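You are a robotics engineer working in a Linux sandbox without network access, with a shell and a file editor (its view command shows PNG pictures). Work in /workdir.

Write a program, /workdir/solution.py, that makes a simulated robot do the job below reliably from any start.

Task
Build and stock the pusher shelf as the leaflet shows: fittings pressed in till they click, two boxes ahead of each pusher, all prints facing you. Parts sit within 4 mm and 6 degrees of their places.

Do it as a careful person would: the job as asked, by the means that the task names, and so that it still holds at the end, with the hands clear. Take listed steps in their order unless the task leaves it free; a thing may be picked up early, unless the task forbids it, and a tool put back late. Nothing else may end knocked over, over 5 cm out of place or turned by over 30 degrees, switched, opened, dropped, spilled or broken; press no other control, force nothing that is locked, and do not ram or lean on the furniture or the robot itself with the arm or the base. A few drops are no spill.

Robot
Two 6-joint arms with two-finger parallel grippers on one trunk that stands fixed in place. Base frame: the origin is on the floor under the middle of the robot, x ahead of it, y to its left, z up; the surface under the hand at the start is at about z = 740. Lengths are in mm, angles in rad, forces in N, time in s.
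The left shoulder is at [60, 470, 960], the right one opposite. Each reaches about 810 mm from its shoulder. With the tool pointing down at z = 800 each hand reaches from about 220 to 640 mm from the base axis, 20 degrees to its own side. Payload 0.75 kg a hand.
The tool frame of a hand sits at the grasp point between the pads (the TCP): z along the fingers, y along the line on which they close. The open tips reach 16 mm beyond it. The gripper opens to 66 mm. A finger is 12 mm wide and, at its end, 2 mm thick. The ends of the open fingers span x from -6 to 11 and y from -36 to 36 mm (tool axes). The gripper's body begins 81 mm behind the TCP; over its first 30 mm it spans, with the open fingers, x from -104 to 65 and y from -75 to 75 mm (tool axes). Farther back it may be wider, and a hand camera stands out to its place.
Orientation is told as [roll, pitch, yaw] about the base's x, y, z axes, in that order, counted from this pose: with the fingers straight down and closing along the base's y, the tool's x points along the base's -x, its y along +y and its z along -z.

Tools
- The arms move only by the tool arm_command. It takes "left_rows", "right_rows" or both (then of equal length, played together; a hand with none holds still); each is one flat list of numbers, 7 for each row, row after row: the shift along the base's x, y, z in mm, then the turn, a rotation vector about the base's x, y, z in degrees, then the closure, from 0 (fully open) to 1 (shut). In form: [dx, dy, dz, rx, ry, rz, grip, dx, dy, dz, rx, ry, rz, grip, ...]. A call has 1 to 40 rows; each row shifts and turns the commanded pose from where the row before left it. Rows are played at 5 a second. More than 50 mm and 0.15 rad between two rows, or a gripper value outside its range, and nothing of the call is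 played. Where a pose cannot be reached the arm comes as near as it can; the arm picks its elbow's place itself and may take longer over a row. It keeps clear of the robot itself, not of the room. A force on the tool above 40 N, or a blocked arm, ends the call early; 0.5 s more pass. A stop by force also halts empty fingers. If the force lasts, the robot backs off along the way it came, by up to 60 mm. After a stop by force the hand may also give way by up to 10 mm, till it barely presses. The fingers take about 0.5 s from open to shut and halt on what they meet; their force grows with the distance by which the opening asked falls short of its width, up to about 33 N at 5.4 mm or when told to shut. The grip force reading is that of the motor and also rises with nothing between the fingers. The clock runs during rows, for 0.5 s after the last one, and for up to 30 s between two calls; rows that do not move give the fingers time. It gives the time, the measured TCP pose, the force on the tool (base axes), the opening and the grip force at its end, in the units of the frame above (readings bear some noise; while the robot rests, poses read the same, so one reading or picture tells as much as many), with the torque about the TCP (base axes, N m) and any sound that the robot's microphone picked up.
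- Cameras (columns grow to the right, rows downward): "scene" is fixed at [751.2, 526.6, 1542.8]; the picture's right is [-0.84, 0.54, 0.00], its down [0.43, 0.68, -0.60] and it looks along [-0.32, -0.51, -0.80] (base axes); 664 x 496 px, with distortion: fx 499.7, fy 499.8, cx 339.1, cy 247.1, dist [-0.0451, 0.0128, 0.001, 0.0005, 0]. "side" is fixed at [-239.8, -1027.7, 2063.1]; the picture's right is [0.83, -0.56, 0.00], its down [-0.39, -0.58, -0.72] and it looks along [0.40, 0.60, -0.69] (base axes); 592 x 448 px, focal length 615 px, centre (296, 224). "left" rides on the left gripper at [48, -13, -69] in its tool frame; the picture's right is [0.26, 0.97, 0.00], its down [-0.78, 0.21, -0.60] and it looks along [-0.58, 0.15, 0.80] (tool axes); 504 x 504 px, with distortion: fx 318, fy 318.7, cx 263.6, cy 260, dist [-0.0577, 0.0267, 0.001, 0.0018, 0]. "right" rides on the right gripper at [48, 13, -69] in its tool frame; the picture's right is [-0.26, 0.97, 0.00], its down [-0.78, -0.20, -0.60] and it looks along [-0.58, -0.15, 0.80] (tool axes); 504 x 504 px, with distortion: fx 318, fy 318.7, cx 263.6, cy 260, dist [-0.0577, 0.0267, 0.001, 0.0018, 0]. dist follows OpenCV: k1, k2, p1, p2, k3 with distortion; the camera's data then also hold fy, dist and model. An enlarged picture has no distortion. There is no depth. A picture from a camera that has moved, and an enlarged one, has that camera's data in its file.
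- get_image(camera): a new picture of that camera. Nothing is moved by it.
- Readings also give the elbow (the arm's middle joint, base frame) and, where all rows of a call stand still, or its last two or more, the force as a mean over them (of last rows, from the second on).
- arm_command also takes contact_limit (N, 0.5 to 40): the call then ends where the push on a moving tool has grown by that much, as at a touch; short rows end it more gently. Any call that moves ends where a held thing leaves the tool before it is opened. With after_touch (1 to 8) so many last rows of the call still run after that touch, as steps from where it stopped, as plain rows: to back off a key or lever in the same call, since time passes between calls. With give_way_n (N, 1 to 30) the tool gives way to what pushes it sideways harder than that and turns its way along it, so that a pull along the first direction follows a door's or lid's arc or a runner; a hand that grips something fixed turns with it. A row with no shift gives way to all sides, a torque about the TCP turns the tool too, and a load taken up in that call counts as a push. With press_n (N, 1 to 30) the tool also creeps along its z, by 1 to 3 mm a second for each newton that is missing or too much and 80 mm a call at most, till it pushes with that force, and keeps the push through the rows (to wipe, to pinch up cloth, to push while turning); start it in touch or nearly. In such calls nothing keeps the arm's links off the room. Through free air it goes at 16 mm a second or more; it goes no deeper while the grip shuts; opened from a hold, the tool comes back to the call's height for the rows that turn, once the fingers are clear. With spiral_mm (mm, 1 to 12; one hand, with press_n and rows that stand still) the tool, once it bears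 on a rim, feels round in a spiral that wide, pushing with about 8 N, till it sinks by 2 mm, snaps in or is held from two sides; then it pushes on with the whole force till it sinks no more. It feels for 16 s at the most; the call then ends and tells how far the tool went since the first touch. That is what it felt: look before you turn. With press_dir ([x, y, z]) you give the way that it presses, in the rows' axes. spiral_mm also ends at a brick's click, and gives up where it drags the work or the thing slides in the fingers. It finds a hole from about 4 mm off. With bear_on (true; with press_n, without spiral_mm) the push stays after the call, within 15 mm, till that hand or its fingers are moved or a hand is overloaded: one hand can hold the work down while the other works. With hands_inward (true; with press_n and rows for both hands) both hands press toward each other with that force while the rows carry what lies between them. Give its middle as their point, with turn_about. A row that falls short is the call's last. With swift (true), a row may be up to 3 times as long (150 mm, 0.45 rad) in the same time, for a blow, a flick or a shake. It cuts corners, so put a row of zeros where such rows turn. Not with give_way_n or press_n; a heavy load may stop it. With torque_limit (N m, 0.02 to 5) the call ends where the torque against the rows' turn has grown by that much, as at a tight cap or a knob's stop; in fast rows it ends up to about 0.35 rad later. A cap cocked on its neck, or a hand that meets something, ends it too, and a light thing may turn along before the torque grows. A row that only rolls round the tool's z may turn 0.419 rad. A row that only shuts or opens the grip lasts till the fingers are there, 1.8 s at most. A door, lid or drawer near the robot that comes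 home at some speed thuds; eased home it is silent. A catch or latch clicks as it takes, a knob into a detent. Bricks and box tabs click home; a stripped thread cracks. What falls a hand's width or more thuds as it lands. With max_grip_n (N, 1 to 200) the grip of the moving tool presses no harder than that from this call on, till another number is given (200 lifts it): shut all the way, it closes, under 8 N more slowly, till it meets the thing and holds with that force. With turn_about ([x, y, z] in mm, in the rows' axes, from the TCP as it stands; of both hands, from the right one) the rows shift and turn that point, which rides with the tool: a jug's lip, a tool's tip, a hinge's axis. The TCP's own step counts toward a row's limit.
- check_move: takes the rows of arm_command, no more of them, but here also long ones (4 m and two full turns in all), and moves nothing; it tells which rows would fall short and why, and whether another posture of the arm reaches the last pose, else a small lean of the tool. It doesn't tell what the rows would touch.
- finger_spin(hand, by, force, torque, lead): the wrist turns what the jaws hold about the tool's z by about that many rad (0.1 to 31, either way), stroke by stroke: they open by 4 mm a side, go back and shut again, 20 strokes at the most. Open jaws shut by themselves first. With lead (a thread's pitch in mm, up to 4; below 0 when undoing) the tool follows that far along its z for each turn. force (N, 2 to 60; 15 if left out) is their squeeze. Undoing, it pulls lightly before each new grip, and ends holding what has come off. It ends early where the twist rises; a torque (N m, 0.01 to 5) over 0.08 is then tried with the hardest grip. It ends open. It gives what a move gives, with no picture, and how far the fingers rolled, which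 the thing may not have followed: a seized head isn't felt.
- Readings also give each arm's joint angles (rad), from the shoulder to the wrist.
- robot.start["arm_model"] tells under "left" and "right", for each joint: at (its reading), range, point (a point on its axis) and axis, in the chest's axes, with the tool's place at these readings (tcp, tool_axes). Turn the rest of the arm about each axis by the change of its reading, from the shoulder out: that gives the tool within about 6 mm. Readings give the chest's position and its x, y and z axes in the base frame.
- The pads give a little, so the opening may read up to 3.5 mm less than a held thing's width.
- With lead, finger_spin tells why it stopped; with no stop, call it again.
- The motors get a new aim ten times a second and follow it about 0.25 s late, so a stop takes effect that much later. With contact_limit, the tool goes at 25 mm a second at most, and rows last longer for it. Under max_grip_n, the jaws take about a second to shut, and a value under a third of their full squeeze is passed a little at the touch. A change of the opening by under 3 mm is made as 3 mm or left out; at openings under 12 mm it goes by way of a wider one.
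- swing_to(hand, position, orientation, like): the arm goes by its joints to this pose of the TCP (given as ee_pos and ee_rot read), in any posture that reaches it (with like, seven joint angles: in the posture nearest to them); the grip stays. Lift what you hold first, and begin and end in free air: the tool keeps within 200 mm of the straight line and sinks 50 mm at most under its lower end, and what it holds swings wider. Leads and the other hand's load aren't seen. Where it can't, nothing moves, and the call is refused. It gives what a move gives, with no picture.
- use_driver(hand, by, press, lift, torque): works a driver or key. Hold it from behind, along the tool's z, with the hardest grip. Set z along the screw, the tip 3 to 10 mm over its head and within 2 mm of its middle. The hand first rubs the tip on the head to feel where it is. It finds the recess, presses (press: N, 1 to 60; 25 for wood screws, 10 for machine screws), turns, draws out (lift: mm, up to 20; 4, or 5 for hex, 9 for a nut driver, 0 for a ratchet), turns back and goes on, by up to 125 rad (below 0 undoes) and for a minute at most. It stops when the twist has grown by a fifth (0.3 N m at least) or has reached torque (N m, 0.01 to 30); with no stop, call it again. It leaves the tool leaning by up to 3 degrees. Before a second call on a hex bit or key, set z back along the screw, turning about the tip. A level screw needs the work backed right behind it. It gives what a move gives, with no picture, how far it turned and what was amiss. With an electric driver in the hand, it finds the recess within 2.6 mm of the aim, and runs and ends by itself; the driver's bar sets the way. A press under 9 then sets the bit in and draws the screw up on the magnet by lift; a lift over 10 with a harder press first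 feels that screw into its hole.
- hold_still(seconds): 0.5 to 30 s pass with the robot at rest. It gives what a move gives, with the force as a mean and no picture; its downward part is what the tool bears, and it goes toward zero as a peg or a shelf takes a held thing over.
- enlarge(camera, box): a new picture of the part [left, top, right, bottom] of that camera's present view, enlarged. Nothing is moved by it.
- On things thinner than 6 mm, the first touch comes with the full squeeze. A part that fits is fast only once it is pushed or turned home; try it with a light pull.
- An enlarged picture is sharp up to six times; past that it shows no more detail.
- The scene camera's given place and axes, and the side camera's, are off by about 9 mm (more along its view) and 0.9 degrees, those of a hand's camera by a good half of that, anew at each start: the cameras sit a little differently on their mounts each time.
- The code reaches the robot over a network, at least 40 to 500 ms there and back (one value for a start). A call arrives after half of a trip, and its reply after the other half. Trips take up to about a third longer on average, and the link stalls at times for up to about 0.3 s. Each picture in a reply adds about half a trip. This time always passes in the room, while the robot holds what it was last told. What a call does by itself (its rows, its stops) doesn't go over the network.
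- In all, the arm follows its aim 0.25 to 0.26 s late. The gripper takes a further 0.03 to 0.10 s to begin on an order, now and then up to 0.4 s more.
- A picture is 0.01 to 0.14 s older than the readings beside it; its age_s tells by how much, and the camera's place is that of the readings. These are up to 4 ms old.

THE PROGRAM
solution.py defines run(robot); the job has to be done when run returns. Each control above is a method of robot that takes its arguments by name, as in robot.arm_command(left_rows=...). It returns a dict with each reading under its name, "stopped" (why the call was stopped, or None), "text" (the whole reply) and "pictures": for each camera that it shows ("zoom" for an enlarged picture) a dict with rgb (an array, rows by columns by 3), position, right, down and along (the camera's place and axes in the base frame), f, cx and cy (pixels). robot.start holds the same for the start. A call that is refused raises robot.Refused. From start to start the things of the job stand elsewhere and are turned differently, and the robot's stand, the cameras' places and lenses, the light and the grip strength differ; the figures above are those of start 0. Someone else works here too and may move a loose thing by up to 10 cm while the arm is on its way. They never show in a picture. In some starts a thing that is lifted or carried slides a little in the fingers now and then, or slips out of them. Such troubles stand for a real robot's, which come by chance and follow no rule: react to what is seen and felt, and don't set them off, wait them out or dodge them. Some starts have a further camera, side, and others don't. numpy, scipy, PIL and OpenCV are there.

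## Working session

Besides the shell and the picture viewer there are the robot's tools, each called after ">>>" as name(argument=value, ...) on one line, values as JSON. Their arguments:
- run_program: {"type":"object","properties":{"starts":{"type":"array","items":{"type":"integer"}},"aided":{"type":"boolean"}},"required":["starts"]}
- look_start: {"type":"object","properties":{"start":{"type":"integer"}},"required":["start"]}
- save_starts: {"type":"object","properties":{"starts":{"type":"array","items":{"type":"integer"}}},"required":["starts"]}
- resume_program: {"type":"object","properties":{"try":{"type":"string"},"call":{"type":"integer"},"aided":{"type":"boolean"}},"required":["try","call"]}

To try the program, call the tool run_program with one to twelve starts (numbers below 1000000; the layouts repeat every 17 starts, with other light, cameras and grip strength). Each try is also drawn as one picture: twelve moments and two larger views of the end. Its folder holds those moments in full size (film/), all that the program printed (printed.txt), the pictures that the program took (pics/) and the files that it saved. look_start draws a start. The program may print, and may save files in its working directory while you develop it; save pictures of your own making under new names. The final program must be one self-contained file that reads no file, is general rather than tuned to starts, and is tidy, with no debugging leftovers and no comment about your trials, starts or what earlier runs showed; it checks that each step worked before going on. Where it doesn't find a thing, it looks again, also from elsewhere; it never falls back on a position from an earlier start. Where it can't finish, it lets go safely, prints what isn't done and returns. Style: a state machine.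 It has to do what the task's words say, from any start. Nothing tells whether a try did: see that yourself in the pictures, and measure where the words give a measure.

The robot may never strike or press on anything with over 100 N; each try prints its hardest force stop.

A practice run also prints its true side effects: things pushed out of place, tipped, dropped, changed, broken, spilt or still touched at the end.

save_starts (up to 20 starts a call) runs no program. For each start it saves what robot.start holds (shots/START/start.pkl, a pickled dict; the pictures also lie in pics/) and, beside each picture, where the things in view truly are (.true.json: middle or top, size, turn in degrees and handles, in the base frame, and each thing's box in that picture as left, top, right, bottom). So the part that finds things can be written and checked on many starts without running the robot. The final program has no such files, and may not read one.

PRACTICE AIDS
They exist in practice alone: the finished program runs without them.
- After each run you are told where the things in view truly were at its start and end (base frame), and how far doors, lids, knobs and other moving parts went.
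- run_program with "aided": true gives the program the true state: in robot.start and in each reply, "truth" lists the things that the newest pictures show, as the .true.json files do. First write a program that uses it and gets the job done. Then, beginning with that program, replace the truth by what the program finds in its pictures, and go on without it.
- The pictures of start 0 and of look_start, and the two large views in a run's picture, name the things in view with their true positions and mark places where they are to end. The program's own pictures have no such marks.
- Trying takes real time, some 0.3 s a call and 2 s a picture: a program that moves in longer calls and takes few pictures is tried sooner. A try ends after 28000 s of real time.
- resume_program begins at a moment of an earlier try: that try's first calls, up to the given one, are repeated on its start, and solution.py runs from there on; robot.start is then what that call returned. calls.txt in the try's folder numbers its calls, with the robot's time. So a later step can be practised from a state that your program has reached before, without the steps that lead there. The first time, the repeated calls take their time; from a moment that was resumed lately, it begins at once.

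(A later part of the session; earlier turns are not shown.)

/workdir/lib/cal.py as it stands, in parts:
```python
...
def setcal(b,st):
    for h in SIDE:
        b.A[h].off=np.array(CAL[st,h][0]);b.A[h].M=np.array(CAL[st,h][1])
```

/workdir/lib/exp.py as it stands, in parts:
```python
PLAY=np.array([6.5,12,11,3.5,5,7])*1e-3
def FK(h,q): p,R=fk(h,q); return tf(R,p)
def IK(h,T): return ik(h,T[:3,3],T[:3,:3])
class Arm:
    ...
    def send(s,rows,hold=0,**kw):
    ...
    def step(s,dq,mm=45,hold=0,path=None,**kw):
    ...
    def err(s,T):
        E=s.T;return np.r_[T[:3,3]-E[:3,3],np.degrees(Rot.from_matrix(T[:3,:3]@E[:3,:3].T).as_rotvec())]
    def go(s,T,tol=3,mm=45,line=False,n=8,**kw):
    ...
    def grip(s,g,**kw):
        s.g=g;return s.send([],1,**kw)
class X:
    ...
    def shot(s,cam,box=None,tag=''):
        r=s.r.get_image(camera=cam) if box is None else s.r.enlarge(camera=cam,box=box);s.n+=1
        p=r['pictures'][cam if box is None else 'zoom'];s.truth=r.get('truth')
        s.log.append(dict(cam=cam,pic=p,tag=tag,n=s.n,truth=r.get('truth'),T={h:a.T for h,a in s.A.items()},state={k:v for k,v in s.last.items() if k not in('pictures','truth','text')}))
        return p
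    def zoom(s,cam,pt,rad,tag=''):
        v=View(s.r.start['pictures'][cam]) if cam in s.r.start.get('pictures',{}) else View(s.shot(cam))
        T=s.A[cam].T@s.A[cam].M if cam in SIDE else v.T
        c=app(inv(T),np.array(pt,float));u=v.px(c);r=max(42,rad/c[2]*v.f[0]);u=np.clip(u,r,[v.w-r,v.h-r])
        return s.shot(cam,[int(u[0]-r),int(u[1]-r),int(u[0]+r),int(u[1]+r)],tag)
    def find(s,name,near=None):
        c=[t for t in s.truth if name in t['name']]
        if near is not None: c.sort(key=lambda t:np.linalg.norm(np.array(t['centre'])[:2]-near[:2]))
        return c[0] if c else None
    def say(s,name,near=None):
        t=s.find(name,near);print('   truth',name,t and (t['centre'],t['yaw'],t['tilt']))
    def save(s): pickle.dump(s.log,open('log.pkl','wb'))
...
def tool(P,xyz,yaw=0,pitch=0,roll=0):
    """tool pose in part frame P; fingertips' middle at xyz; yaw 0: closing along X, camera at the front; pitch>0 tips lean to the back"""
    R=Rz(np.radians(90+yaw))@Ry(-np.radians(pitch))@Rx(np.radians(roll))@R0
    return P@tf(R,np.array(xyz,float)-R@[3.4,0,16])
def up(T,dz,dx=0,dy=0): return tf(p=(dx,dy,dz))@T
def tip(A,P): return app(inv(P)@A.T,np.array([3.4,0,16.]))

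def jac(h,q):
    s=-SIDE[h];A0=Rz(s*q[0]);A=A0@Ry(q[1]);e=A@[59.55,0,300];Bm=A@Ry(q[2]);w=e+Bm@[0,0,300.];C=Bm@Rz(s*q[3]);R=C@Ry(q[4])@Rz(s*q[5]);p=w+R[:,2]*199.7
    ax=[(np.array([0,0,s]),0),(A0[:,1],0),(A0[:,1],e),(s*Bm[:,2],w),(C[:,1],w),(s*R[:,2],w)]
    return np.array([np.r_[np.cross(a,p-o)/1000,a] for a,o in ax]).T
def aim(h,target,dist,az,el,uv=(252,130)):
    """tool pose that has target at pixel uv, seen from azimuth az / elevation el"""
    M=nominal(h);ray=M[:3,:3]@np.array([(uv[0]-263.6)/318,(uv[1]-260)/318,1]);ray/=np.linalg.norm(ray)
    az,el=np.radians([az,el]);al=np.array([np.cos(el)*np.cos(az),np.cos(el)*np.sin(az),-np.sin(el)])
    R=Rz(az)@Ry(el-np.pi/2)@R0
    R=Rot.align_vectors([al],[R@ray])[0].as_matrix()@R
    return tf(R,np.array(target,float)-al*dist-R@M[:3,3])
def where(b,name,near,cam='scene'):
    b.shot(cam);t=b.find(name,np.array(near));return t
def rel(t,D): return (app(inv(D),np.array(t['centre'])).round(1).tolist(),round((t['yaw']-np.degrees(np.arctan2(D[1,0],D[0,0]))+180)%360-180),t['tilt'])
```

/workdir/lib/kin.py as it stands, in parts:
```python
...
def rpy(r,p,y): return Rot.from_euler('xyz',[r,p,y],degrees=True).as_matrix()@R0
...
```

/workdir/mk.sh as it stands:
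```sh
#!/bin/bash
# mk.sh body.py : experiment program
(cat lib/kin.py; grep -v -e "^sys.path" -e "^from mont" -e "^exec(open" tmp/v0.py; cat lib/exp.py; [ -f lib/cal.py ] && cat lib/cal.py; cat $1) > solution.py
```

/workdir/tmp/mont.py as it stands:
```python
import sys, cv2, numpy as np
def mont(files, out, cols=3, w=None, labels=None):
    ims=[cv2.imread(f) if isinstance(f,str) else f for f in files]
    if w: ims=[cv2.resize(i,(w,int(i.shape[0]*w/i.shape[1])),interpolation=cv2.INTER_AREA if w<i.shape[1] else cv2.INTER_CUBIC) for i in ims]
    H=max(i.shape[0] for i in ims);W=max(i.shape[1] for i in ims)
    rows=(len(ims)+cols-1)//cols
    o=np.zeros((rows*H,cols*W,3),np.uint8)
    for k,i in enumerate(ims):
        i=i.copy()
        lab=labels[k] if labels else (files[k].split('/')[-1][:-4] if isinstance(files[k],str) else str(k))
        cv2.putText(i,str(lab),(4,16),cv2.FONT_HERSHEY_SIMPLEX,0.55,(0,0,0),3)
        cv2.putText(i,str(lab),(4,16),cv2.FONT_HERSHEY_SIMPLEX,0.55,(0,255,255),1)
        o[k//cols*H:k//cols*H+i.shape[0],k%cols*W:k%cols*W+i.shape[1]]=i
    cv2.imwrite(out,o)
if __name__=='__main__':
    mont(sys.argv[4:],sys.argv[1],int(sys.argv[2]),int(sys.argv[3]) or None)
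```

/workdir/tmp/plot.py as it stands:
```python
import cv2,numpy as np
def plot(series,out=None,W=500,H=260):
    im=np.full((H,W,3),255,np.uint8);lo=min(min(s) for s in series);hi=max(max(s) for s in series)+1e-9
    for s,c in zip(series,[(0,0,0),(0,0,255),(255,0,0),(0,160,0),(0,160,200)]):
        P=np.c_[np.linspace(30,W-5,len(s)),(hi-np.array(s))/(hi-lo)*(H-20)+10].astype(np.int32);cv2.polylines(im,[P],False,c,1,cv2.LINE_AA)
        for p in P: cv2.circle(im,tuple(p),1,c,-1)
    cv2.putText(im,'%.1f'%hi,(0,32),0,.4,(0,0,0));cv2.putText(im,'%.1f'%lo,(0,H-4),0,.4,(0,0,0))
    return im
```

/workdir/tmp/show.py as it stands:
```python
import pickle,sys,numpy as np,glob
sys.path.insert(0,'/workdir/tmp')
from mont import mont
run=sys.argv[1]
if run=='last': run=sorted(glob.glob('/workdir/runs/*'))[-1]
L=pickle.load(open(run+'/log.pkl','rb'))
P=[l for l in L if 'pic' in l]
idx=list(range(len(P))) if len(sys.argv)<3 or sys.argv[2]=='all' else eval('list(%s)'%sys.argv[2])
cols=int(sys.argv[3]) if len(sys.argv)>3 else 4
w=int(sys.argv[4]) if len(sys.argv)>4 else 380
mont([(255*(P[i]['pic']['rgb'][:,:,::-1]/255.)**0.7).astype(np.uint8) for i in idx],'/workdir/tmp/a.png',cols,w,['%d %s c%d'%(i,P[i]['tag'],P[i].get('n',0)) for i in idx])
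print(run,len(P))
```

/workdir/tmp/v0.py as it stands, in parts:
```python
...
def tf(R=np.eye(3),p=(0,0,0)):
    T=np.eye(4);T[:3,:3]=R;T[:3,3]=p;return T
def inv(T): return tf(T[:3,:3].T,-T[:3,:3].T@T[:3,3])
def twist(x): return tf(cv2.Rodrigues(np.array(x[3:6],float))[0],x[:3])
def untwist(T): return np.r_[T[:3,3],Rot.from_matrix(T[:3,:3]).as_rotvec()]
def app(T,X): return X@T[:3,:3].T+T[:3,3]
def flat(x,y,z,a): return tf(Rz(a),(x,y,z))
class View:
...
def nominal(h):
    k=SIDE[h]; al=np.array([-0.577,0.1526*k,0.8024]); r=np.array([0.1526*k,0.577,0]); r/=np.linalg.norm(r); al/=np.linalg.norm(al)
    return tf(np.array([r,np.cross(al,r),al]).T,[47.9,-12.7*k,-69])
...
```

View /workdir/tmp/a.png

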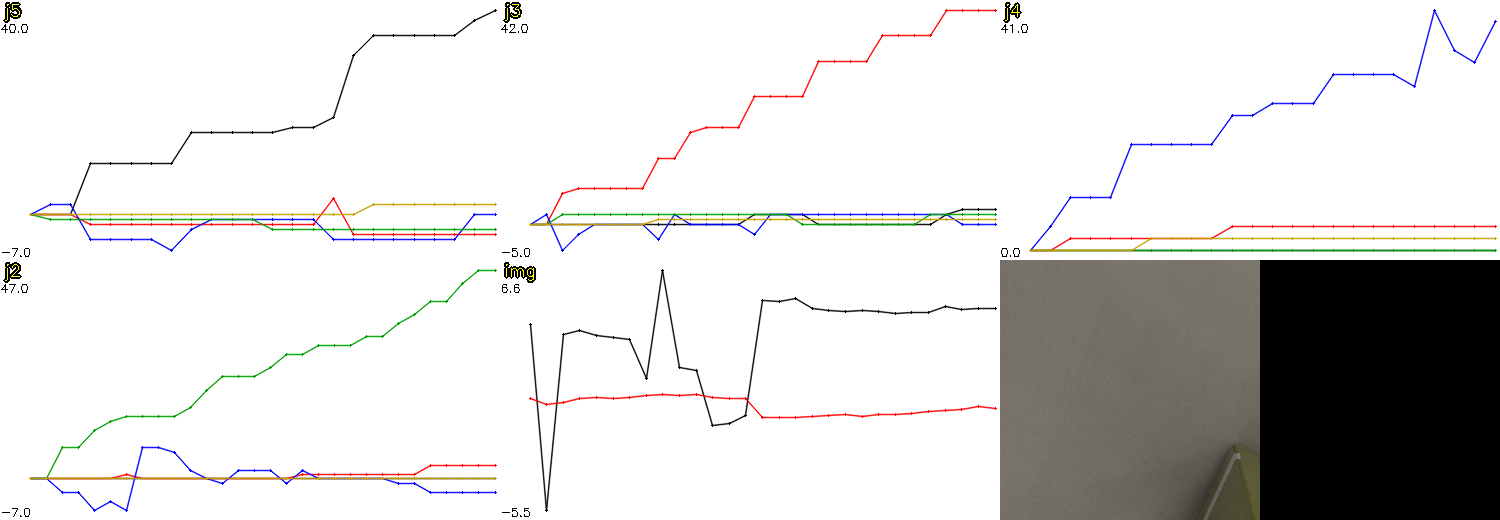

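```bash
cd /workdir
cat > tmp/e.py <<'E'
import time
def dither(A,amps,hold):
    J=jac(A.h,A.q);w=A.T[:3,3]-A.T[:3,2]*199.7
    q=A.q;wp=lambda q:(lambda T:T[:3,3]-T[:3,2]*199.7)(FK(A.h,q))
    d=wp(q+np.array([.0065,.012,-.012,0,0,0]))-wp(q)
    rows=[]
    for a in np.diff(np.r_[0,amps,0]): rows+=[np.r_[d*a,0,0,0,A.g]]+[np.r_[np.zeros(6),A.g]]*hold
    return rows
def run(robot):
    b=X(robot);R=b.A['right'];rng=np.random.default_rng(0);t0=time.time()
    b.A['left'].go(tf(rpy(0,0,0),[300,420,1050.]),tol=20)
    for p,Q in (([480,-120,880],rpy(0,-15,0)),([350,-350,900],rpy(0,0,40))):
      T=tf(Q,p);R.go(T,tol=20)
      for amps,hold in (([1,-1],2),([1.4,-1.2,1,-.8,.6],1),([2,-1.8,1.6,-1.4,1.2,-1,.8,-.6],0)):
        print(amps)
        for k in range(4):
            T1=T@twist(rng.normal(0,1,6)*[10,10,10,.05,.05,.05])
            R.send(R.rows([R.q,IK('right',T1)])+dither(R,amps,hold));e=R.err(T1)
            es=['%.1f/%.1f'%(np.linalg.norm(e[:3]),np.linalg.norm(e[3:]))]
            for i in range(4):
                R.send([np.r_[e[:3],0,0,0,R.g]]+dither(R,amps,hold));e=R.err(T1);es.append('%.1f/%.1f'%(np.linalg.norm(e[:3]),np.linalg.norm(e[3:])))
            print(*es)
    print(time.time()-t0)
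E
./mk.sh tmp/e.py
```

```text
(no output)
```

>>> run_program(starts=[0])

```text
start 0: the program ran to its end; ended at 364 s after 123 calls; force stops 0; side effects: none; picture: runs/015_start0/film.png
truly, at the start (base frame, mm): pusher shelf deck middle [493.0, -25.0, 748.0], turned -90.0 degrees; eye cream box middle [364.0, 176.0, 781.0], turned -174.0 degrees; eye cream box middle [455.0, -206.0, 781.0], turned -36.0 degrees; neck cream box middle [609.0, 360.0, 781.0], turned 85.0 degrees; neck cream box middle [392.0, -316.0, 781.0], turned 159.0 degrees; hand cream box middle [335.0, 313.0, 781.0], turned 103.0 degrees; hand cream box middle [294.0, -343.0, 781.0], turned -167.0 degrees; price strip middle [288.0, -48.0, 764.0], turned -84.0 degrees; lane divider middle [557.0, 194.0, 745.0], turned 132.0 degrees; lane divider middle [629.0, 57.0, 745.0], turned -3.0 degrees; lane divider middle [411.0, 274.0, 745.0], turned 162.0 degrees; lane divider middle [533.0, 292.0, 762.0], turned -86.0 degrees; front fence middle [328.0, -44.0, 771.0], turned -84.0 degrees; pusher track middle [585.0, -178.0, 750.0], turned 97.0 degrees; pusher track middle [570.0, -254.0, 750.0], turned -96.0 degrees; pusher track middle [498.0, -364.0, 751.0], turned -155.0 degrees
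truly, at the end (base frame, mm): pusher shelf deck middle [493.0, -25.0, 748.0], turned -90.0 degrees; eye cream box middle [364.0, 176.0, 781.0], turned -174.0 degrees; eye cream box middle [455.0, -206.0, 781.0], turned -36.0 degrees; neck cream box middle [609.0, 360.0, 781.0], turned 85.0 degrees; neck cream box middle [392.0, -316.0, 781.0], turned 159.0 degrees; hand cream box middle [335.0, 313.0, 781.0], turned 103.0 degrees; hand cream box middle [294.0, -343.0, 781.0], turned -167.0 degrees; price strip middle [288.0, -48.0, 764.0], turned -84.0 degrees; lane divider middle [557.0, 194.0, 745.0], turned 132.0 degrees; lane divider middle [629.0, 57.0, 745.0], turned -3.0 degrees; lane divider middle [411.0, 274.0, 745.0], turned 162.0 degrees; lane divider middle [533.0, 292.0, 762.0], turned -86.0 degrees; front fence middle [328.0, -44.0, 771.0], turned -84.0 degrees; pusher track middle [585.0, -178.0, 750.0], turned 97.0 degrees; pusher track middle [570.0, -254.0, 750.0], turned -96.0 degrees; pusher track middle [498.0, -364.0, 751.0], turned -155.0 degrees
[1, -1]
7.3/0.7 2.3/0.7 3.3/0.8 3.0/0.6 2.2/0.8
2.5/0.3 1.9/0.2 0.8/0.2 0.6/0.3 1.3/0.2
2.0/0.7 1.1/0.6 1.6/0.4 3.9/0.7 3.9/0.4
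1.2/0.3 2.7/0.4 1.8/0.5 0.8/0.4 0.3/0.4
[1.4, -1.2, 1, -0.8, 0.6]
2.9/0.3 2.0/0.2 1.6/0.3 2.1/0.2 0.8/0.3
2.0/0.4 2.9/0.5 2.0/0.4 1.4/0.4 0.3/0.4
0.6/0.4 1.6/0.5 3.3/0.5 1.8/0.6 2.5/0.5
2.9/0.5 1.6/0.4 1.2/0.4 1.7/0.4 2.5/0.5
[2, -1.8, 1.6, -1.4, 1.2, -1, 0.8, -0.6]
3.6/0.5 2.8/0.5 3.7/0.6 1.0/0.5 3.4/0.5
4.5/0.8 2.0/0.6 3.1/0.5 0.8/0.5 2.2/0.6
4.1/0.5 4.8/0.4 1.8/0.5 1.9/0.4 2.6/0.5
3.7/0.3 2.6/0.3 3.7/0.4 1.0/0.2 1.6/0.1
[1, -1]
6.4/0.4 1.6/0.3 1.7/0.4 1.3/0.3 0.5/0.3
1.7/0.2 1.6/0.2 1.3/0.2 0.9/0.2 0.9/0.1
2.6/0.6 2.1/0.5 1.4/0.6 0.8/0.7 1.1/0.6
2.6/0.2 1.2/0.2 1.8/0.3 0.5/0.2 1.4/0.2
[1.4, -1.2, 1, -0.8, 0.6]
2.4/0.3 1.4/0.3 1.1/0.3 0.9/0.3 1.5/0.3
1.3/0.4 0.4/0.3 0.6/0.3 1.9/0.3 1.7/0.4
1.4/0.1 2.4/0.2 1.5/0.1 1.1/0.3 2.0/0.1
2.2/0.5 1.2/0.3 1.1/0.3 0.9/0.3 1.1/0.4
[2, -1.8, 1.6, -1.4, 1.2, -1, 0.8, -0.6]
1.5/0.4 0.7/0.3 0.6/0.4 1.2/0.4 1.2/0.4
2.3/0.5 1.6/0.2 1.1/0.2 0.4/0.2 2.1/0.2
0.8/0.2 0.9/0.2 1.0/0.2 1.4/0.2 0.3/0.2
1.3/0.2 2.4/0.4 1.3/0.3 1.3/0.2 1.2/0.2
288.75615310668945
```

```bash
cd /workdir; cat > tmp/e.py <<'E'
def run(robot):
    b=X(robot);R=b.A['right'];rng=np.random.default_rng(0)
    R.go(tf(rpy(0,-35,0),[470,-200,900]),n=1);out=[];c=R.q
    def rec(j):
        out.append(np.r_[j,R.q,np.delete(b.last['right_joint angles'],2),c]);b.shot('right',[152,100,352,300])
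    for j,n in ((5,16),(2,16)):
        for k in range(n):
            d=np.eye(6)[j]*(0.0015 if k else 0.03)
            R.send(R.rows([c,c+d]));c=c+d;rec(j)
    for k in range(8):
        R.send([np.r_[0,0,10,0,0,0,0]]*2+[np.r_[0,0,-10,0,0,0,0]]*2);rec(9)
    np.save('id.npy',np.array(out));b.save()
E
./mk.sh tmp/e.py
```

```text
(no output)
```

>>> run_program(starts=[0])

```text
start 0: the program ran to its end; ended at 61 s after 81 calls; force stops 0; side effects: none; picture: runs/016_start0/film.png
truly, at the start (base frame, mm): pusher shelf deck middle [493.0, -25.0, 748.0], turned -90.0 degrees; eye cream box middle [364.0, 176.0, 781.0], turned -174.0 degrees; eye cream box middle [455.0, -206.0, 781.0], turned -36.0 degrees; neck cream box middle [609.0, 360.0, 781.0], turned 85.0 degrees; neck cream box middle [392.0, -316.0, 781.0], turned 159.0 degrees; hand cream box middle [335.0, 313.0, 781.0], turned 103.0 degrees; hand cream box middle [294.0, -343.0, 781.0], turned -167.0 degrees; price strip middle [288.0, -48.0, 764.0], turned -84.0 degrees; lane divider middle [557.0, 194.0, 745.0], turned 132.0 degrees; lane divider middle [629.0, 57.0, 745.0], turned -3.0 degrees; lane divider middle [411.0, 274.0, 745.0], turned 162.0 degrees; lane divider middle [533.0, 292.0, 762.0], turned -86.0 degrees; front fence middle [328.0, -44.0, 771.0], turned -84.0 degrees; pusher track middle [585.0, -178.0, 750.0], turned 97.0 degrees; pusher track middle [570.0, -254.0, 750.0], turned -96.0 degrees; pusher track middle [498.0, -364.0, 751.0], turned -155.0 degrees
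truly, at the end (base frame, mm): pusher shelf deck middle [493.0, -25.0, 748.0], turned -90.0 degrees; eye cream box middle [364.0, 176.0, 781.0], turned -174.0 degrees; eye cream box middle [455.0, -206.0, 781.0], turned -36.0 degrees; neck cream box middle [609.0, 360.0, 781.0], turned 85.0 degrees; neck cream box middle [392.0, -316.0, 781.0], turned 159.0 degrees; hand cream box middle [335.0, 313.0, 781.0], turned 103.0 degrees; hand cream box middle [294.0, -343.0, 781.0], turned -167.0 degrees; price strip middle [288.0, -48.0, 764.0], turned -84.0 degrees; lane divider middle [557.0, 194.0, 745.0], turned 132.0 degrees; lane divider middle [629.0, 57.0, 745.0], turned -3.0 degrees; lane divider middle [411.0, 274.0, 745.0], turned 162.0 degrees; lane divider middle [533.0, 292.0, 762.0], turned -86.0 degrees; front fence middle [328.0, -44.0, 771.0], turned -84.0 degrees; pusher track middle [585.0, -178.0, 750.0], turned 97.0 degrees; pusher track middle [570.0, -254.0, 750.0], turned -96.0 degrees; pusher track middle [498.0, -364.0, 751.0], turned -155.0 degrees
```

```bash
cd /workdir; cat > tmp/k.py <<'E'
import glob
exec(open('/workdir/tmp/v0.py').read());exec(open('/workdir/lib/exp.py').read())
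from plot import plot
run=sorted(glob.glob('runs/*'))[-1]
A=np.load(run+'/id.npy')
P=[l for l in pickle.load(open(run+'/log.pkl','rb')) if 'pic' in l]
g=[cv2.cvtColor(l['pic']['rgb'],cv2.COLOR_RGB2GRAY) for l in P];v=View(P[0]['pic'])
ims=[]
for j in (5,2,9):
    I=np.where(A[:,0]==j)[0];i0=I[0];m=np.zeros_like(g[0]);m[:,120:370]=1;p=cv2.goodFeaturesToTrack(g[i0],200,0.02,8,mask=m);S=[];Rd=[]
    for i in I:
        q,ok,_=cv2.calcOpticalFlowPyrLK(g[i0],g[i],p,None,winSize=(21,21),maxLevel=4)
        M,_=cv2.estimateAffinePartial2D((p-v.c)/v.f*1000,(q-v.c)/v.f*1000,ransacReprojThreshold=1.5)
        S.append([M[0,2],M[1,2],M[1,0]*1000])
        T0=FK('right',A[i0,1:7])@nominal('right');T=FK('right',A[i,1:7])@nominal('right');E=inv(T)@T0
        x=app(E,np.array([0,0,260.]));Rd.append([x[0]/x[2]*1000,x[1]/x[2]*1000,untwist(E)[5]*1000])
    S=np.array(S);Rd=np.array(Rd)
    ims+=[plot([S[:,k],Rd[:,k]],H=200,W=400) for k in range(3)]
ims.append(cv2.resize(P[0]['pic']['rgb'],(200,200)))
mont(ims,'tmp/a.png',3,None,['']*10)
E
python3 tmp/k.py
```

```text
(no output)
```

View /workdir/tmp/a.png

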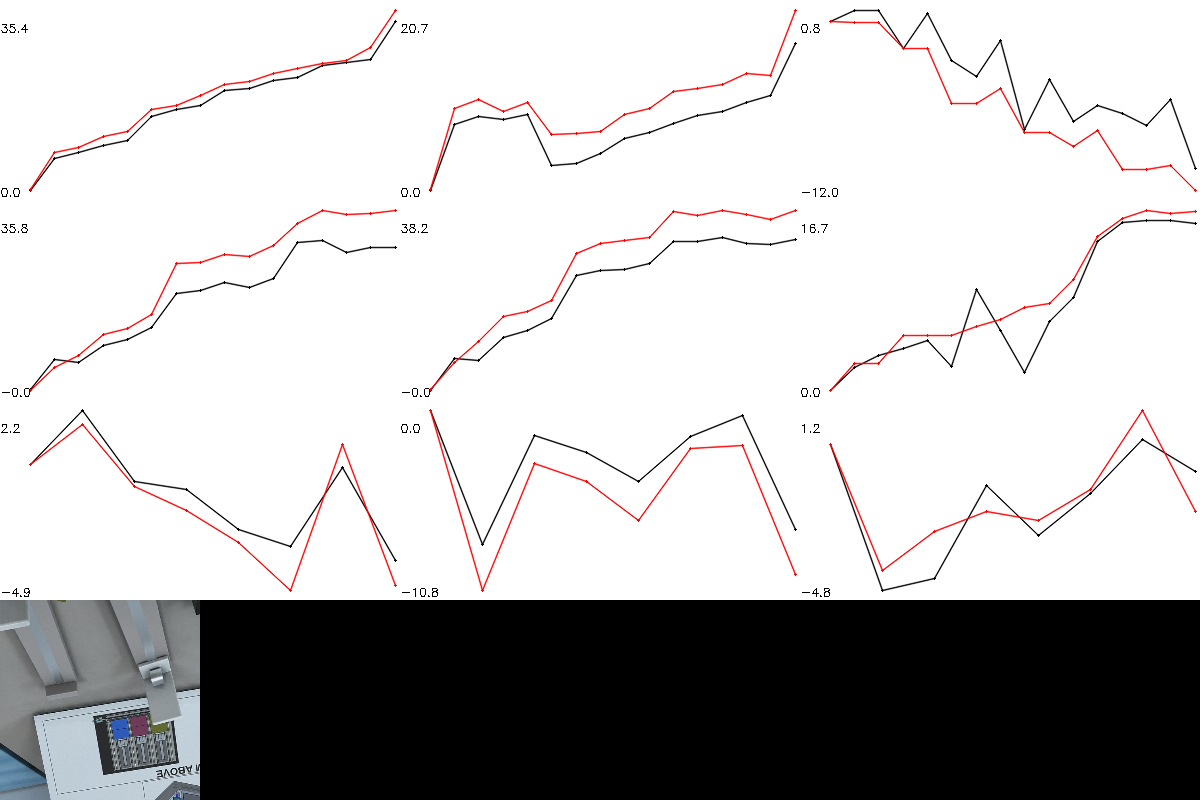

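```bash
cd /workdir; cat > tmp/e.py <<'E'
def run(robot):
    b=X(robot);R=b.A['right'];rng=np.random.default_rng(0)
    R.go(tf(rpy(0,-20,0),[440,-220,900]),n=1);out=[]
    J=lambda:np.delete(b.last['right_joint angles'],2)*1000
    q0=J()
    def seq(name,rows,n):
        o=[]
        for k in range(n):
            R.send([np.r_[r,0] for r in rows[k%len(rows)]]);o.append(J()-q0)
        print(name);print(np.array(o).T.astype(int))
    seq('tiny rot',[[[0,0,0,.002,.002,.002]]],10)
    seq('alt rot',[[[0,0,0,.5,1.5,1]],[[0,0,0,-.5,-1.5,-1]]],14)
    seq('alt trans',[[[10,20,-20,0,0,0]],[[-10,-20,20,0,0,0]]],14)
    seq('alt trans slow',[[[1,2,-2,0,0,0]]*10,[[-1,-2,2,0,0,0]]*10],12)
    seq('ramp 2mm',[[[0,0,-2,0,0,0]]],16)
E
./mk.sh tmp/e.py
```

```text
(no output)
```

>>> run_program(starts=[0])

```text
start 0: the program ran to its end; ended at 88 s after 67 calls; force stops 0; side effects: none; picture: runs/017_start0/film.png
truly, at the start (base frame, mm): pusher shelf deck middle [493.0, -25.0, 748.0], turned -90.0 degrees; eye cream box middle [364.0, 176.0, 781.0], turned -174.0 degrees; eye cream box middle [455.0, -206.0, 781.0], turned -36.0 degrees; neck cream box middle [609.0, 360.0, 781.0], turned 85.0 degrees; neck cream box middle [392.0, -316.0, 781.0], turned 159.0 degrees; hand cream box middle [335.0, 313.0, 781.0], turned 103.0 degrees; hand cream box middle [294.0, -343.0, 781.0], turned -167.0 degrees; price strip middle [288.0, -48.0, 764.0], turned -84.0 degrees; lane divider middle [557.0, 194.0, 745.0], turned 132.0 degrees; lane divider middle [629.0, 57.0, 745.0], turned -3.0 degrees; lane divider middle [411.0, 274.0, 745.0], turned 162.0 degrees; lane divider middle [533.0, 292.0, 762.0], turned -86.0 degrees; front fence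 middle [328.0, -44.0, 771.0], turned -84.0 degrees; pusher track middle [585.0, -178.0, 750.0], turned 97.0 degrees; pusher track middle [570.0, -254.0, 750.0], turned -96.0 degrees; pusher track middle [498.0, -364.0, 751.0], turned -155.0 degrees
truly, at the end (base frame, mm): pusher shelf deck middle [493.0, -25.0, 748.0], turned -90.0 degrees; eye cream box middle [364.0, 176.0, 781.0], turned -174.0 degrees; eye cream box middle [455.0, -206.0, 781.0], turned -36.0 degrees; neck cream box middle [609.0, 360.0, 781.0], turned 85.0 degrees; neck cream box middle [392.0, -316.0, 781.0], turned 159.0 degrees; hand cream box middle [335.0, 313.0, 781.0], turned 103.0 degrees; hand cream box middle [294.0, -343.0, 781.0], turned -167.0 degrees; price strip middle [288.0, -48.0, 764.0], turned -84.0 degrees; lane divider middle [557.0, 194.0, 745.0], turned 132.0 degrees; lane divider middle [629.0, 57.0, 745.0], turned -3.0 degrees; lane divider middle [411.0, 274.0, 745.0], turned 162.0 degrees; lane divider middle [533.0, 292.0, 762.0], turned -86.0 degrees; front fence middle [328.0, -44.0, 771.0], turned -84.0 degrees; pusher track middle [585.0, -178.0, 750.0], turned 97.0 degrees; pusher track middle [570.0, -254.0, 750.0], turned -96.0 degrees; pusher track middle [498.0, -364.0, 751.0], turned -155.0 degrees
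tiny rot
[[ 0  0  0  0  0  0  0  0  0  0]
 [ 0  0  0  0  2  2  2  2  2  2]
 [ 2  2  4  4  4  4  4  5  5  5]
 [-2 -2 -2 -2 -2 -2 -2 -2 -2 -2]
 [-4 -4 -4 -4 -4 -4 -4 -4 -4 -4]
 [-2 -2 -2 -2 -2 -2 -2 -2 -2 -2]]
alt rot
[[-12  -1  -5  -3  -7  -7  -7  -3  -5  -3  -5  -5  -7  -5]
 [  2   2   4   4   4   4   4   4   4   4   4   6   6   6]
 [  5   5   5   7   9   9  11  12  12  12  12  12  12  12]
 [ 36  -7  31  -7  29  -4  31  -7  29 -11  29  -6  31  -6]
 [  0  -2   2 -11  -2  -7   5 -12   0  -7  -2 -11   2  -5]
 [-63  -7 -56  -6 -53 -13 -53  -4 -48  -2 -48 -14 -55  -9]]
alt trans
[[ 20   4  16   2  16   0  20   6  20   7  20  11  20   4]
 [ 88  21  77  19  84  23  89  19  86  21  86  25  95  28]
 [-35   5 -24   9 -31   5 -37  11 -26   7 -33   9 -35   7]
 [-21 -11 -20 -11 -20 -11 -21 -13 -23 -13 -21 -14 -23 -14]
 [-26  -9 -28 -11 -28 -14 -26 -12 -33 -12 -26 -14 -33 -18]
 [ 29   1  26  -2  24  -4  27   5  33   6  29  10  33   5]]
alt trans slow
[[ 20   9  16   2  16   4  18   6  16   4  16   6]
 [ 91  25  88  25  91  26  88  25  91  25  88  19]
 [-40   0 -37   5 -40   2 -38   4 -42   4 -38  11]
 [-21 -11 -20 -11 -20  -9 -20 -11 -20 -11 -21 -11]
 [-26  -5 -26 -12 -26  -9 -25  -7 -26  -9 -26  -9]
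 [ 29   3  26  -2  24  -2  26   1  26   0  27   1]]
ramp 2mm
[[  6   6   6   4   4   4   4   2   2   2   2   2   2   2   2   2]
 [ 19  19  19  19  19  19  23  25  28  33  35  39  44  46  49  54]
 [ 11  12  14  16  21  23  25  28  33  33  37  37  39  42  42  44]
 [-11 -11 -11 -13 -14 -16 -18 -20 -21 -23 -25 -27 -28 -32 -34 -35]
 [-11 -16 -23 -28 -35 -40 -46 -53 -61 -63 -70 -72 -80 -86 -89 -91]
 [  1   1   1   1   1   3   5   6  12  13  15  17  20  24  27  33]]
```

```bash
cd /workdir
cat >> lib/exp.py <<'E'
def nudge(A,d,**kw):
    """shift the tool by d, turning no joint round for a trifle"""
    q=A.q;T=FK(A.h,q);dq=IK(A.h,tf(p=d)@T)-q
    arm=np.linalg.norm(jac(A.h,q)[:3],axis=0)*1000
    want=np.sign(dq)*PLAY*0.85
    gap=np.where((want-A.lead)*np.sign(dq)>0,want-A.lead,0)
    gap[3:]=0;gap[abs(dq)*arm<0.5]=0
    gap[abs(gap)<0.002]=0
    C=FK(A.h,q+dq+gap);rv=np.degrees(Rot.from_matrix(C[:3,:3]@T[:3,:3].T).as_rotvec())
    sh=C[:3,3]-T[:3,3]
    if abs(gap[1]+gap[2])<0.004:
        sh=(C[:3,3]-C[:3,2]*199.7)-(T[:3,3]-T[:3,2]*199.7);rv*=0
    n=int(np.linalg.norm(d)/4)+1
    r=A.send([np.r_[sh/n,rv/n,A.g]]*n,**kw)
    got=A.q-q;dc=IK(A.h,tf(Rot.from_rotvec(np.radians(rv)).as_matrix()@T[:3,:3],T[:3,3]+sh))-q
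    A.lead=np.where(abs(got)>0.003,np.sign(got)*PLAY,np.clip(A.lead+dc-got,-PLAY,PLAY))
    return r
def creep(A,T,start=25,log=True):
    A.go(up(T,start),tol=4,n=2)
    A.step(IK(A.h,up(T,10))-A.off-A.q,10);es=[]
    for i in range(7):
        e=A.err(T);es.append(e[:3].round(1))
        if abs(e[2])<0.7 or e[2]>0: break
        nudge(A,np.r_[e[:2]*0.8,e[2]*(0.55 if e[2]<-2.5 else 1)])
    if log: print('creep',*es,e[3:].round(1))
E
cat > tmp/e.py <<'E'
def run(robot):
    b=X(robot);setcal(b,0);L,R=b.A['left'],b.A['right']
    D=flat(493,-25,742,-np.pi/2)
    L.go(aim('left',(490,-67,756),300,-90,30),tol=10,n=0)
    P=flat(570,-254,742,np.radians(-96))
    T=tool(P,(0,0,5),pitch=15)
    R.g=0.3;R.go(up(T,100),tol=10,n=0);creep(R,T);print(tip(R,P),R.F,R.w)
    R.grip(1);print(R.w,b.last['right_finger_force'])
    G=inv(R.T)@P
    b.shot('right')
    R.go(up(T,120),tol=10,line=True,n=0);b.shot('right');b.say('track',R.T[:3,3])
    goal=D@flat(42,8,16,0)
    R.go(up(goal@inv(G),110),tol=10,n=0)
    creep(R,up(goal@inv(G),4))
    b.shot('right');b.shot('left');t=b.find('track',R.T[:3,3]);print(rel(t,D),tip(R,D))
    b.zoom('left',(501,-67,760),90)
    b.save()
E
./mk.sh tmp/e.py
```

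```text
(no output)
```

>>> run_program(starts=[0], aided=true)

```text
start 0: the program crashed; ended at 4 s after 1 calls; force stops 0; side effects: none; picture: runs/018_start0/film.png
truly, at the start (base frame, mm): pusher shelf deck middle [493.0, -25.0, 748.0], turned -90.0 degrees; eye cream box middle [364.0, 176.0, 781.0], turned -174.0 degrees; eye cream box middle [455.0, -206.0, 781.0], turned -36.0 degrees; neck cream box middle [609.0, 360.0, 781.0], turned 85.0 degrees; neck cream box middle [392.0, -316.0, 781.0], turned 159.0 degrees; hand cream box middle [335.0, 313.0, 781.0], turned 103.0 degrees; hand cream box middle [294.0, -343.0, 781.0], turned -167.0 degrees; price strip middle [288.0, -48.0, 764.0], turned -84.0 degrees; lane divider middle [557.0, 194.0, 745.0], turned 132.0 degrees; lane divider middle [629.0, 57.0, 745.0], turned -3.0 degrees; lane divider middle [411.0, 274.0, 745.0], turned 162.0 degrees; lane divider middle [533.0, 292.0, 762.0], turned -86.0 degrees; front fence middle [328.0, -44.0, 771.0], turned -84.0 degrees; pusher track middle [585.0, -178.0, 750.0], turned 97.0 degrees; pusher track middle [570.0, -254.0, 750.0], turned -96.0 degrees; pusher track middle [498.0, -364.0, 751.0], turned -155.0 degrees
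truly, at the end (base frame, mm): pusher shelf deck middle [493.0, -25.0, 748.0], turned -90.0 degrees; eye cream box middle [364.0, 176.0, 781.0], turned -174.0 degrees; eye cream box middle [455.0, -206.0, 781.0], turned -36.0 degrees; neck cream box middle [609.0, 360.0, 781.0], turned 85.0 degrees; neck cream box middle [392.0, -316.0, 781.0], turned 159.0 degrees; hand cream box middle [335.0, 313.0, 781.0], turned 103.0 degrees; hand cream box middle [294.0, -343.0, 781.0], turned -167.0 degrees; price strip middle [288.0, -48.0, 764.0], turned -84.0 degrees; lane divider middle [557.0, 194.0, 745.0], turned 132.0 degrees; lane divider middle [629.0, 57.0, 745.0], turned -3.0 degrees; lane divider middle [411.0, 274.0, 745.0], turned 162.0 degrees; lane divider middle [533.0, 292.0, 762.0], turned -86.0 degrees; front fence middle [328.0, -44.0, 771.0], turned -84.0 degrees; pusher track middle [585.0, -178.0, 750.0], turned 97.0 degrees; pusher track middle [570.0, -254.0, 750.0], turned -96.0 degrees; pusher track middle [498.0, -364.0, 751.0], turned -155.0 degrees
Traceback (most recent call last):
  File "solution.py", line 340, in run
    L.go(aim('left',(490,-67,756),300,-90,30),tol=10,n=0)
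    ~~~~^^^^^^^^^^^^^^^^^^^^^^^^^^^^^^^^^^^^^^^^^^^^^^^^^
  File "solution.py", line 263, in go
    return i
           ^
UnboundLocalError: cannot access local variable 'i' where it is not associated with a value
```

```bash
cd /workdir; python3 tmp/show.py last all 3 500; tail -3 runs/018*/calls.txt
```

```text
1 3.9 s arm_commandTraceback (most recent call last):
  File "/workdir/tmp/show.py", line 6, in <module>
    L=pickle.load(open(run+'/log.pkl','rb'))
                  ~~~~^^^^^^^^^^^^^^^^^^^^^
FileNotFoundError: [Errno 2] No such file or directory: '/workdir/runs/018_start0/log.pkl'
```

View /workdir/tmp/a.png

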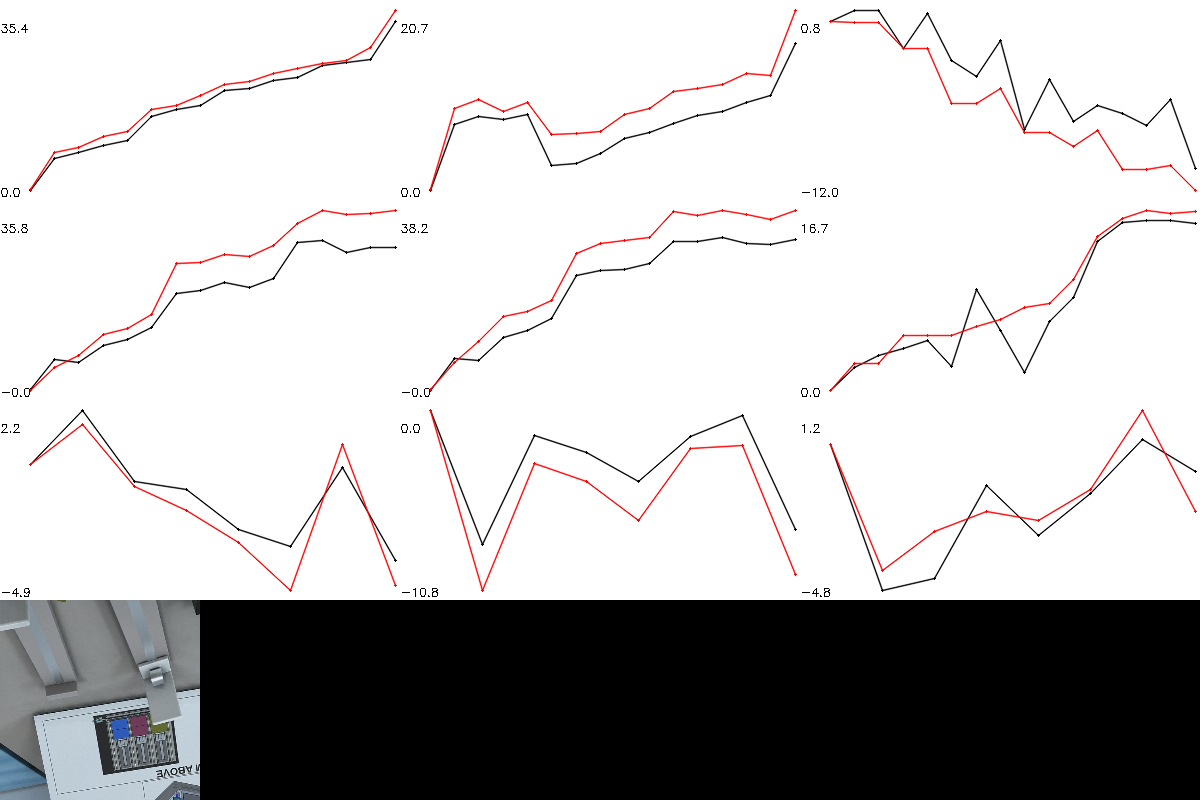

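```bash
cd /workdir; sed -i 's/^        return i$/        return r/' lib/exp.py; ./mk.sh tmp/e.py; rm tmp/a.png
```

```text
(no output)
```

>>> run_program(starts=[0], aided=true)

```text
start 0: the program ran to its end; ended at 27 s after 21 calls; force stops 0; side effects: push track1 is still touched; picture: runs/019_start0/film.png
truly, at the start (base frame, mm): pusher shelf deck middle [493.0, -25.0, 748.0], turned -90.0 degrees; eye cream box middle [364.0, 176.0, 781.0], turned -174.0 degrees; eye cream box middle [455.0, -206.0, 781.0], turned -36.0 degrees; neck cream box middle [609.0, 360.0, 781.0], turned 85.0 degrees; neck cream box middle [392.0, -316.0, 781.0], turned 159.0 degrees; hand cream box middle [335.0, 313.0, 781.0], turned 103.0 degrees; hand cream box middle [294.0, -343.0, 781.0], turned -167.0 degrees; price strip middle [288.0, -48.0, 764.0], turned -84.0 degrees; lane divider middle [557.0, 194.0, 745.0], turned 132.0 degrees; lane divider middle [629.0, 57.0, 745.0], turned -3.0 degrees; lane divider middle [411.0, 274.0, 745.0], turned 162.0 degrees; lane divider middle [533.0, 292.0, 762.0], turned -86.0 degrees; front fence middle [328.0, -44.0, 771.0], turned -84.0 degrees; pusher track middle [585.0, -178.0, 750.0], turned 97.0 degrees; pusher track middle [570.0, -254.0, 750.0], turned -96.0 degrees; pusher track middle [498.0, -364.0, 751.0], turned -155.0 degrees
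truly, at the end (base frame, mm): pusher shelf deck middle [493.0, -25.0, 748.0], turned -90.0 degrees; eye cream box middle [364.0, 176.0, 781.0], turned -174.0 degrees; eye cream box middle [455.0, -206.0, 781.0], turned -36.0 degrees; neck cream box middle [609.0, 360.0, 781.0], turned 85.0 degrees; neck cream box middle [392.0, -316.0, 781.0], turned 159.0 degrees; hand cream box middle [335.0, 313.0, 781.0], turned 103.0 degrees; hand cream box middle [294.0, -343.0, 781.0], turned -167.0 degrees; price strip middle [288.0, -48.0, 764.0], turned -84.0 degrees; lane divider middle [557.0, 194.0, 745.0], turned 132.0 degrees; lane divider middle [629.0, 57.0, 745.0], turned -3.0 degrees; lane divider middle [411.0, 274.0, 745.0], turned 162.0 degrees; lane divider middle [533.0, 292.0, 762.0], turned -86.0 degrees; front fence middle [328.0, -44.0, 771.0], turned -84.0 degrees; pusher track middle [585.0, -178.0, 750.0], turned 97.0 degrees; pusher track middle [500.0, -72.0, 767.0], turned -90.0 degrees; pusher track middle [498.0, -364.0, 751.0], turned -155.0 degrees
creep [  0.6  -1.5 -10.7] [ 0.1  1.5 -5.1] [ 0.2 -1.4 -4.2] [-0.3  0.6  0.3] [-0.2  0.1 -0.4]
[0.47 0.38 4.72] [-0.3 -1.   1.5] 46.0
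28.8 33.1
   truth track ([567.0, -252.0, 868.0], -95.0, 1)
creep [ -2.8   3.5 -10.5] [ 1.1 -3.3 -5.2] [0.8 2.9 2. ] [ 0.1 -0.   0.1]
([47.0, 7.0, 25.0], 0, 0) [45.9   7.49 22.23]
```

```bash
cd /workdir; python3 tmp/show.py last all 3 500; tail -3 runs/019*/calls.txt
```

```text
/workdir/runs/019_start0 5
19 26.3 s get_image
20 26.6 s get_image
21 27.0 s enlarge
```

View /workdir/tmp/a.png

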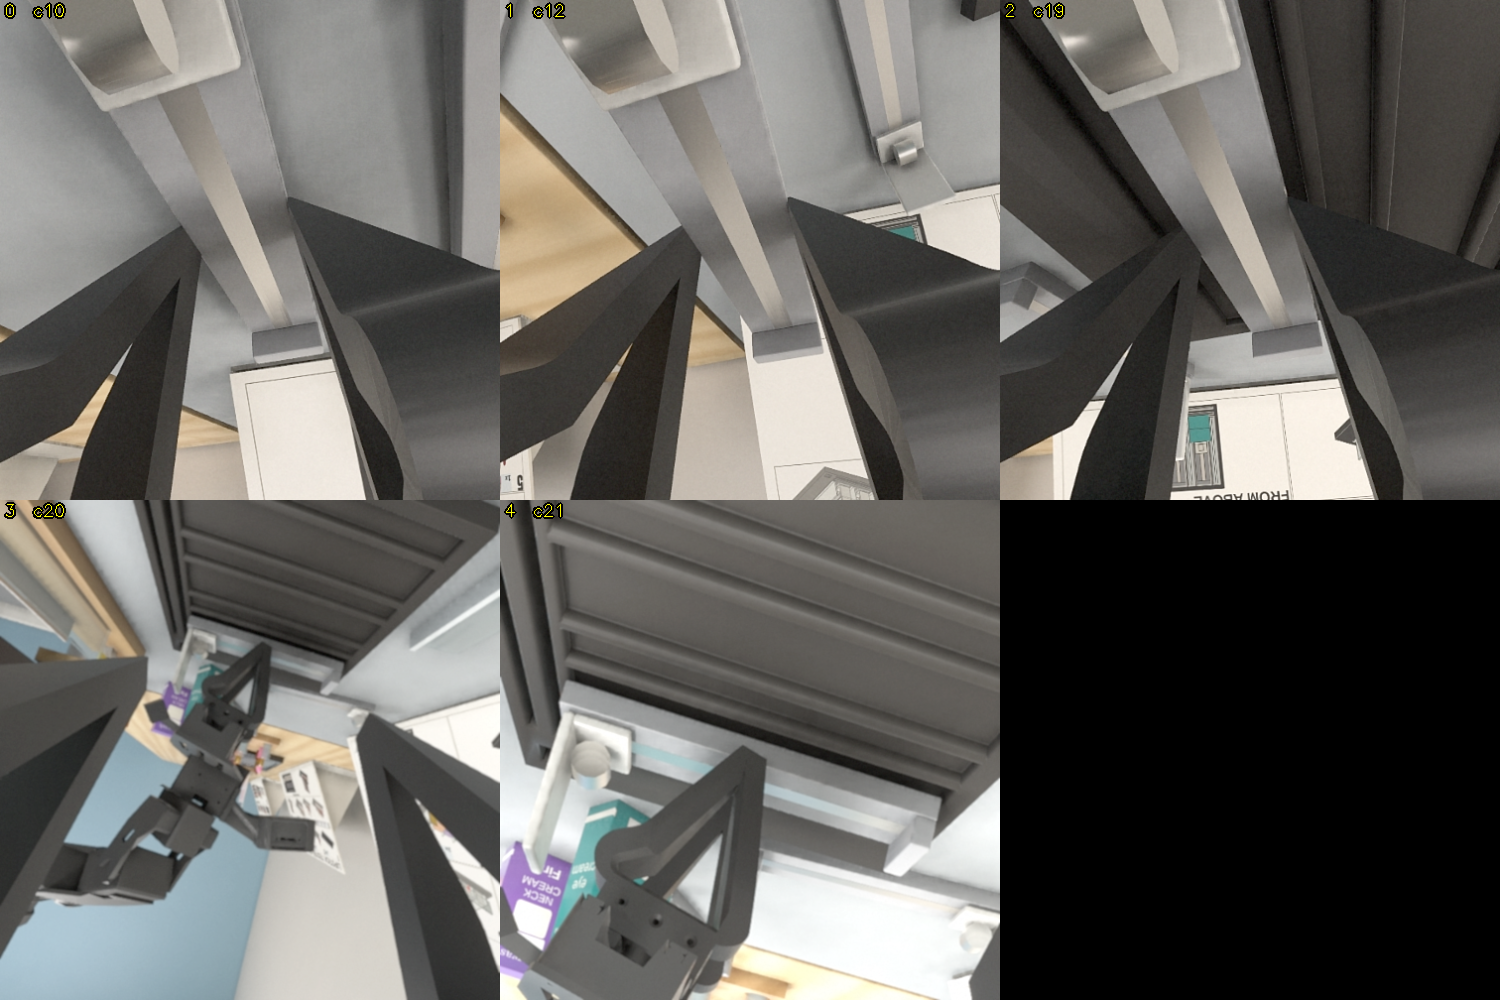

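```bash
cd /workdir; cat > tmp/e.py <<'E'
def run(robot):
    b=X(robot);setcal(b,0);L,R=b.A['left'],b.A['right']
    D=flat(493,-25,742,-np.pi/2);R.g=1
    b.last=robot.hold_still(seconds=0.5)
    def look():
        b.shot('left');t=b.find('track',R.T[:3,3]);print(rel(t,D),tip(R,D),R.F,R.w,b.find('deck')['centre'],b.last['time'])
        b.shot('left',[150,90,370,310])
    r=R.send([],3,press_n=15,spiral_mm=6,press_dir=[0,0,-1]);print(r['text'][r['text'].find('chest axes'):]);look()
    r=R.send([],10,press_n=28,press_dir=[0,0,-1]);print(r['text'][r['text'].find('chest axes'):]);look()
    b.save()
E
./mk.sh tmp/e.py
```

```text
(no output)
```

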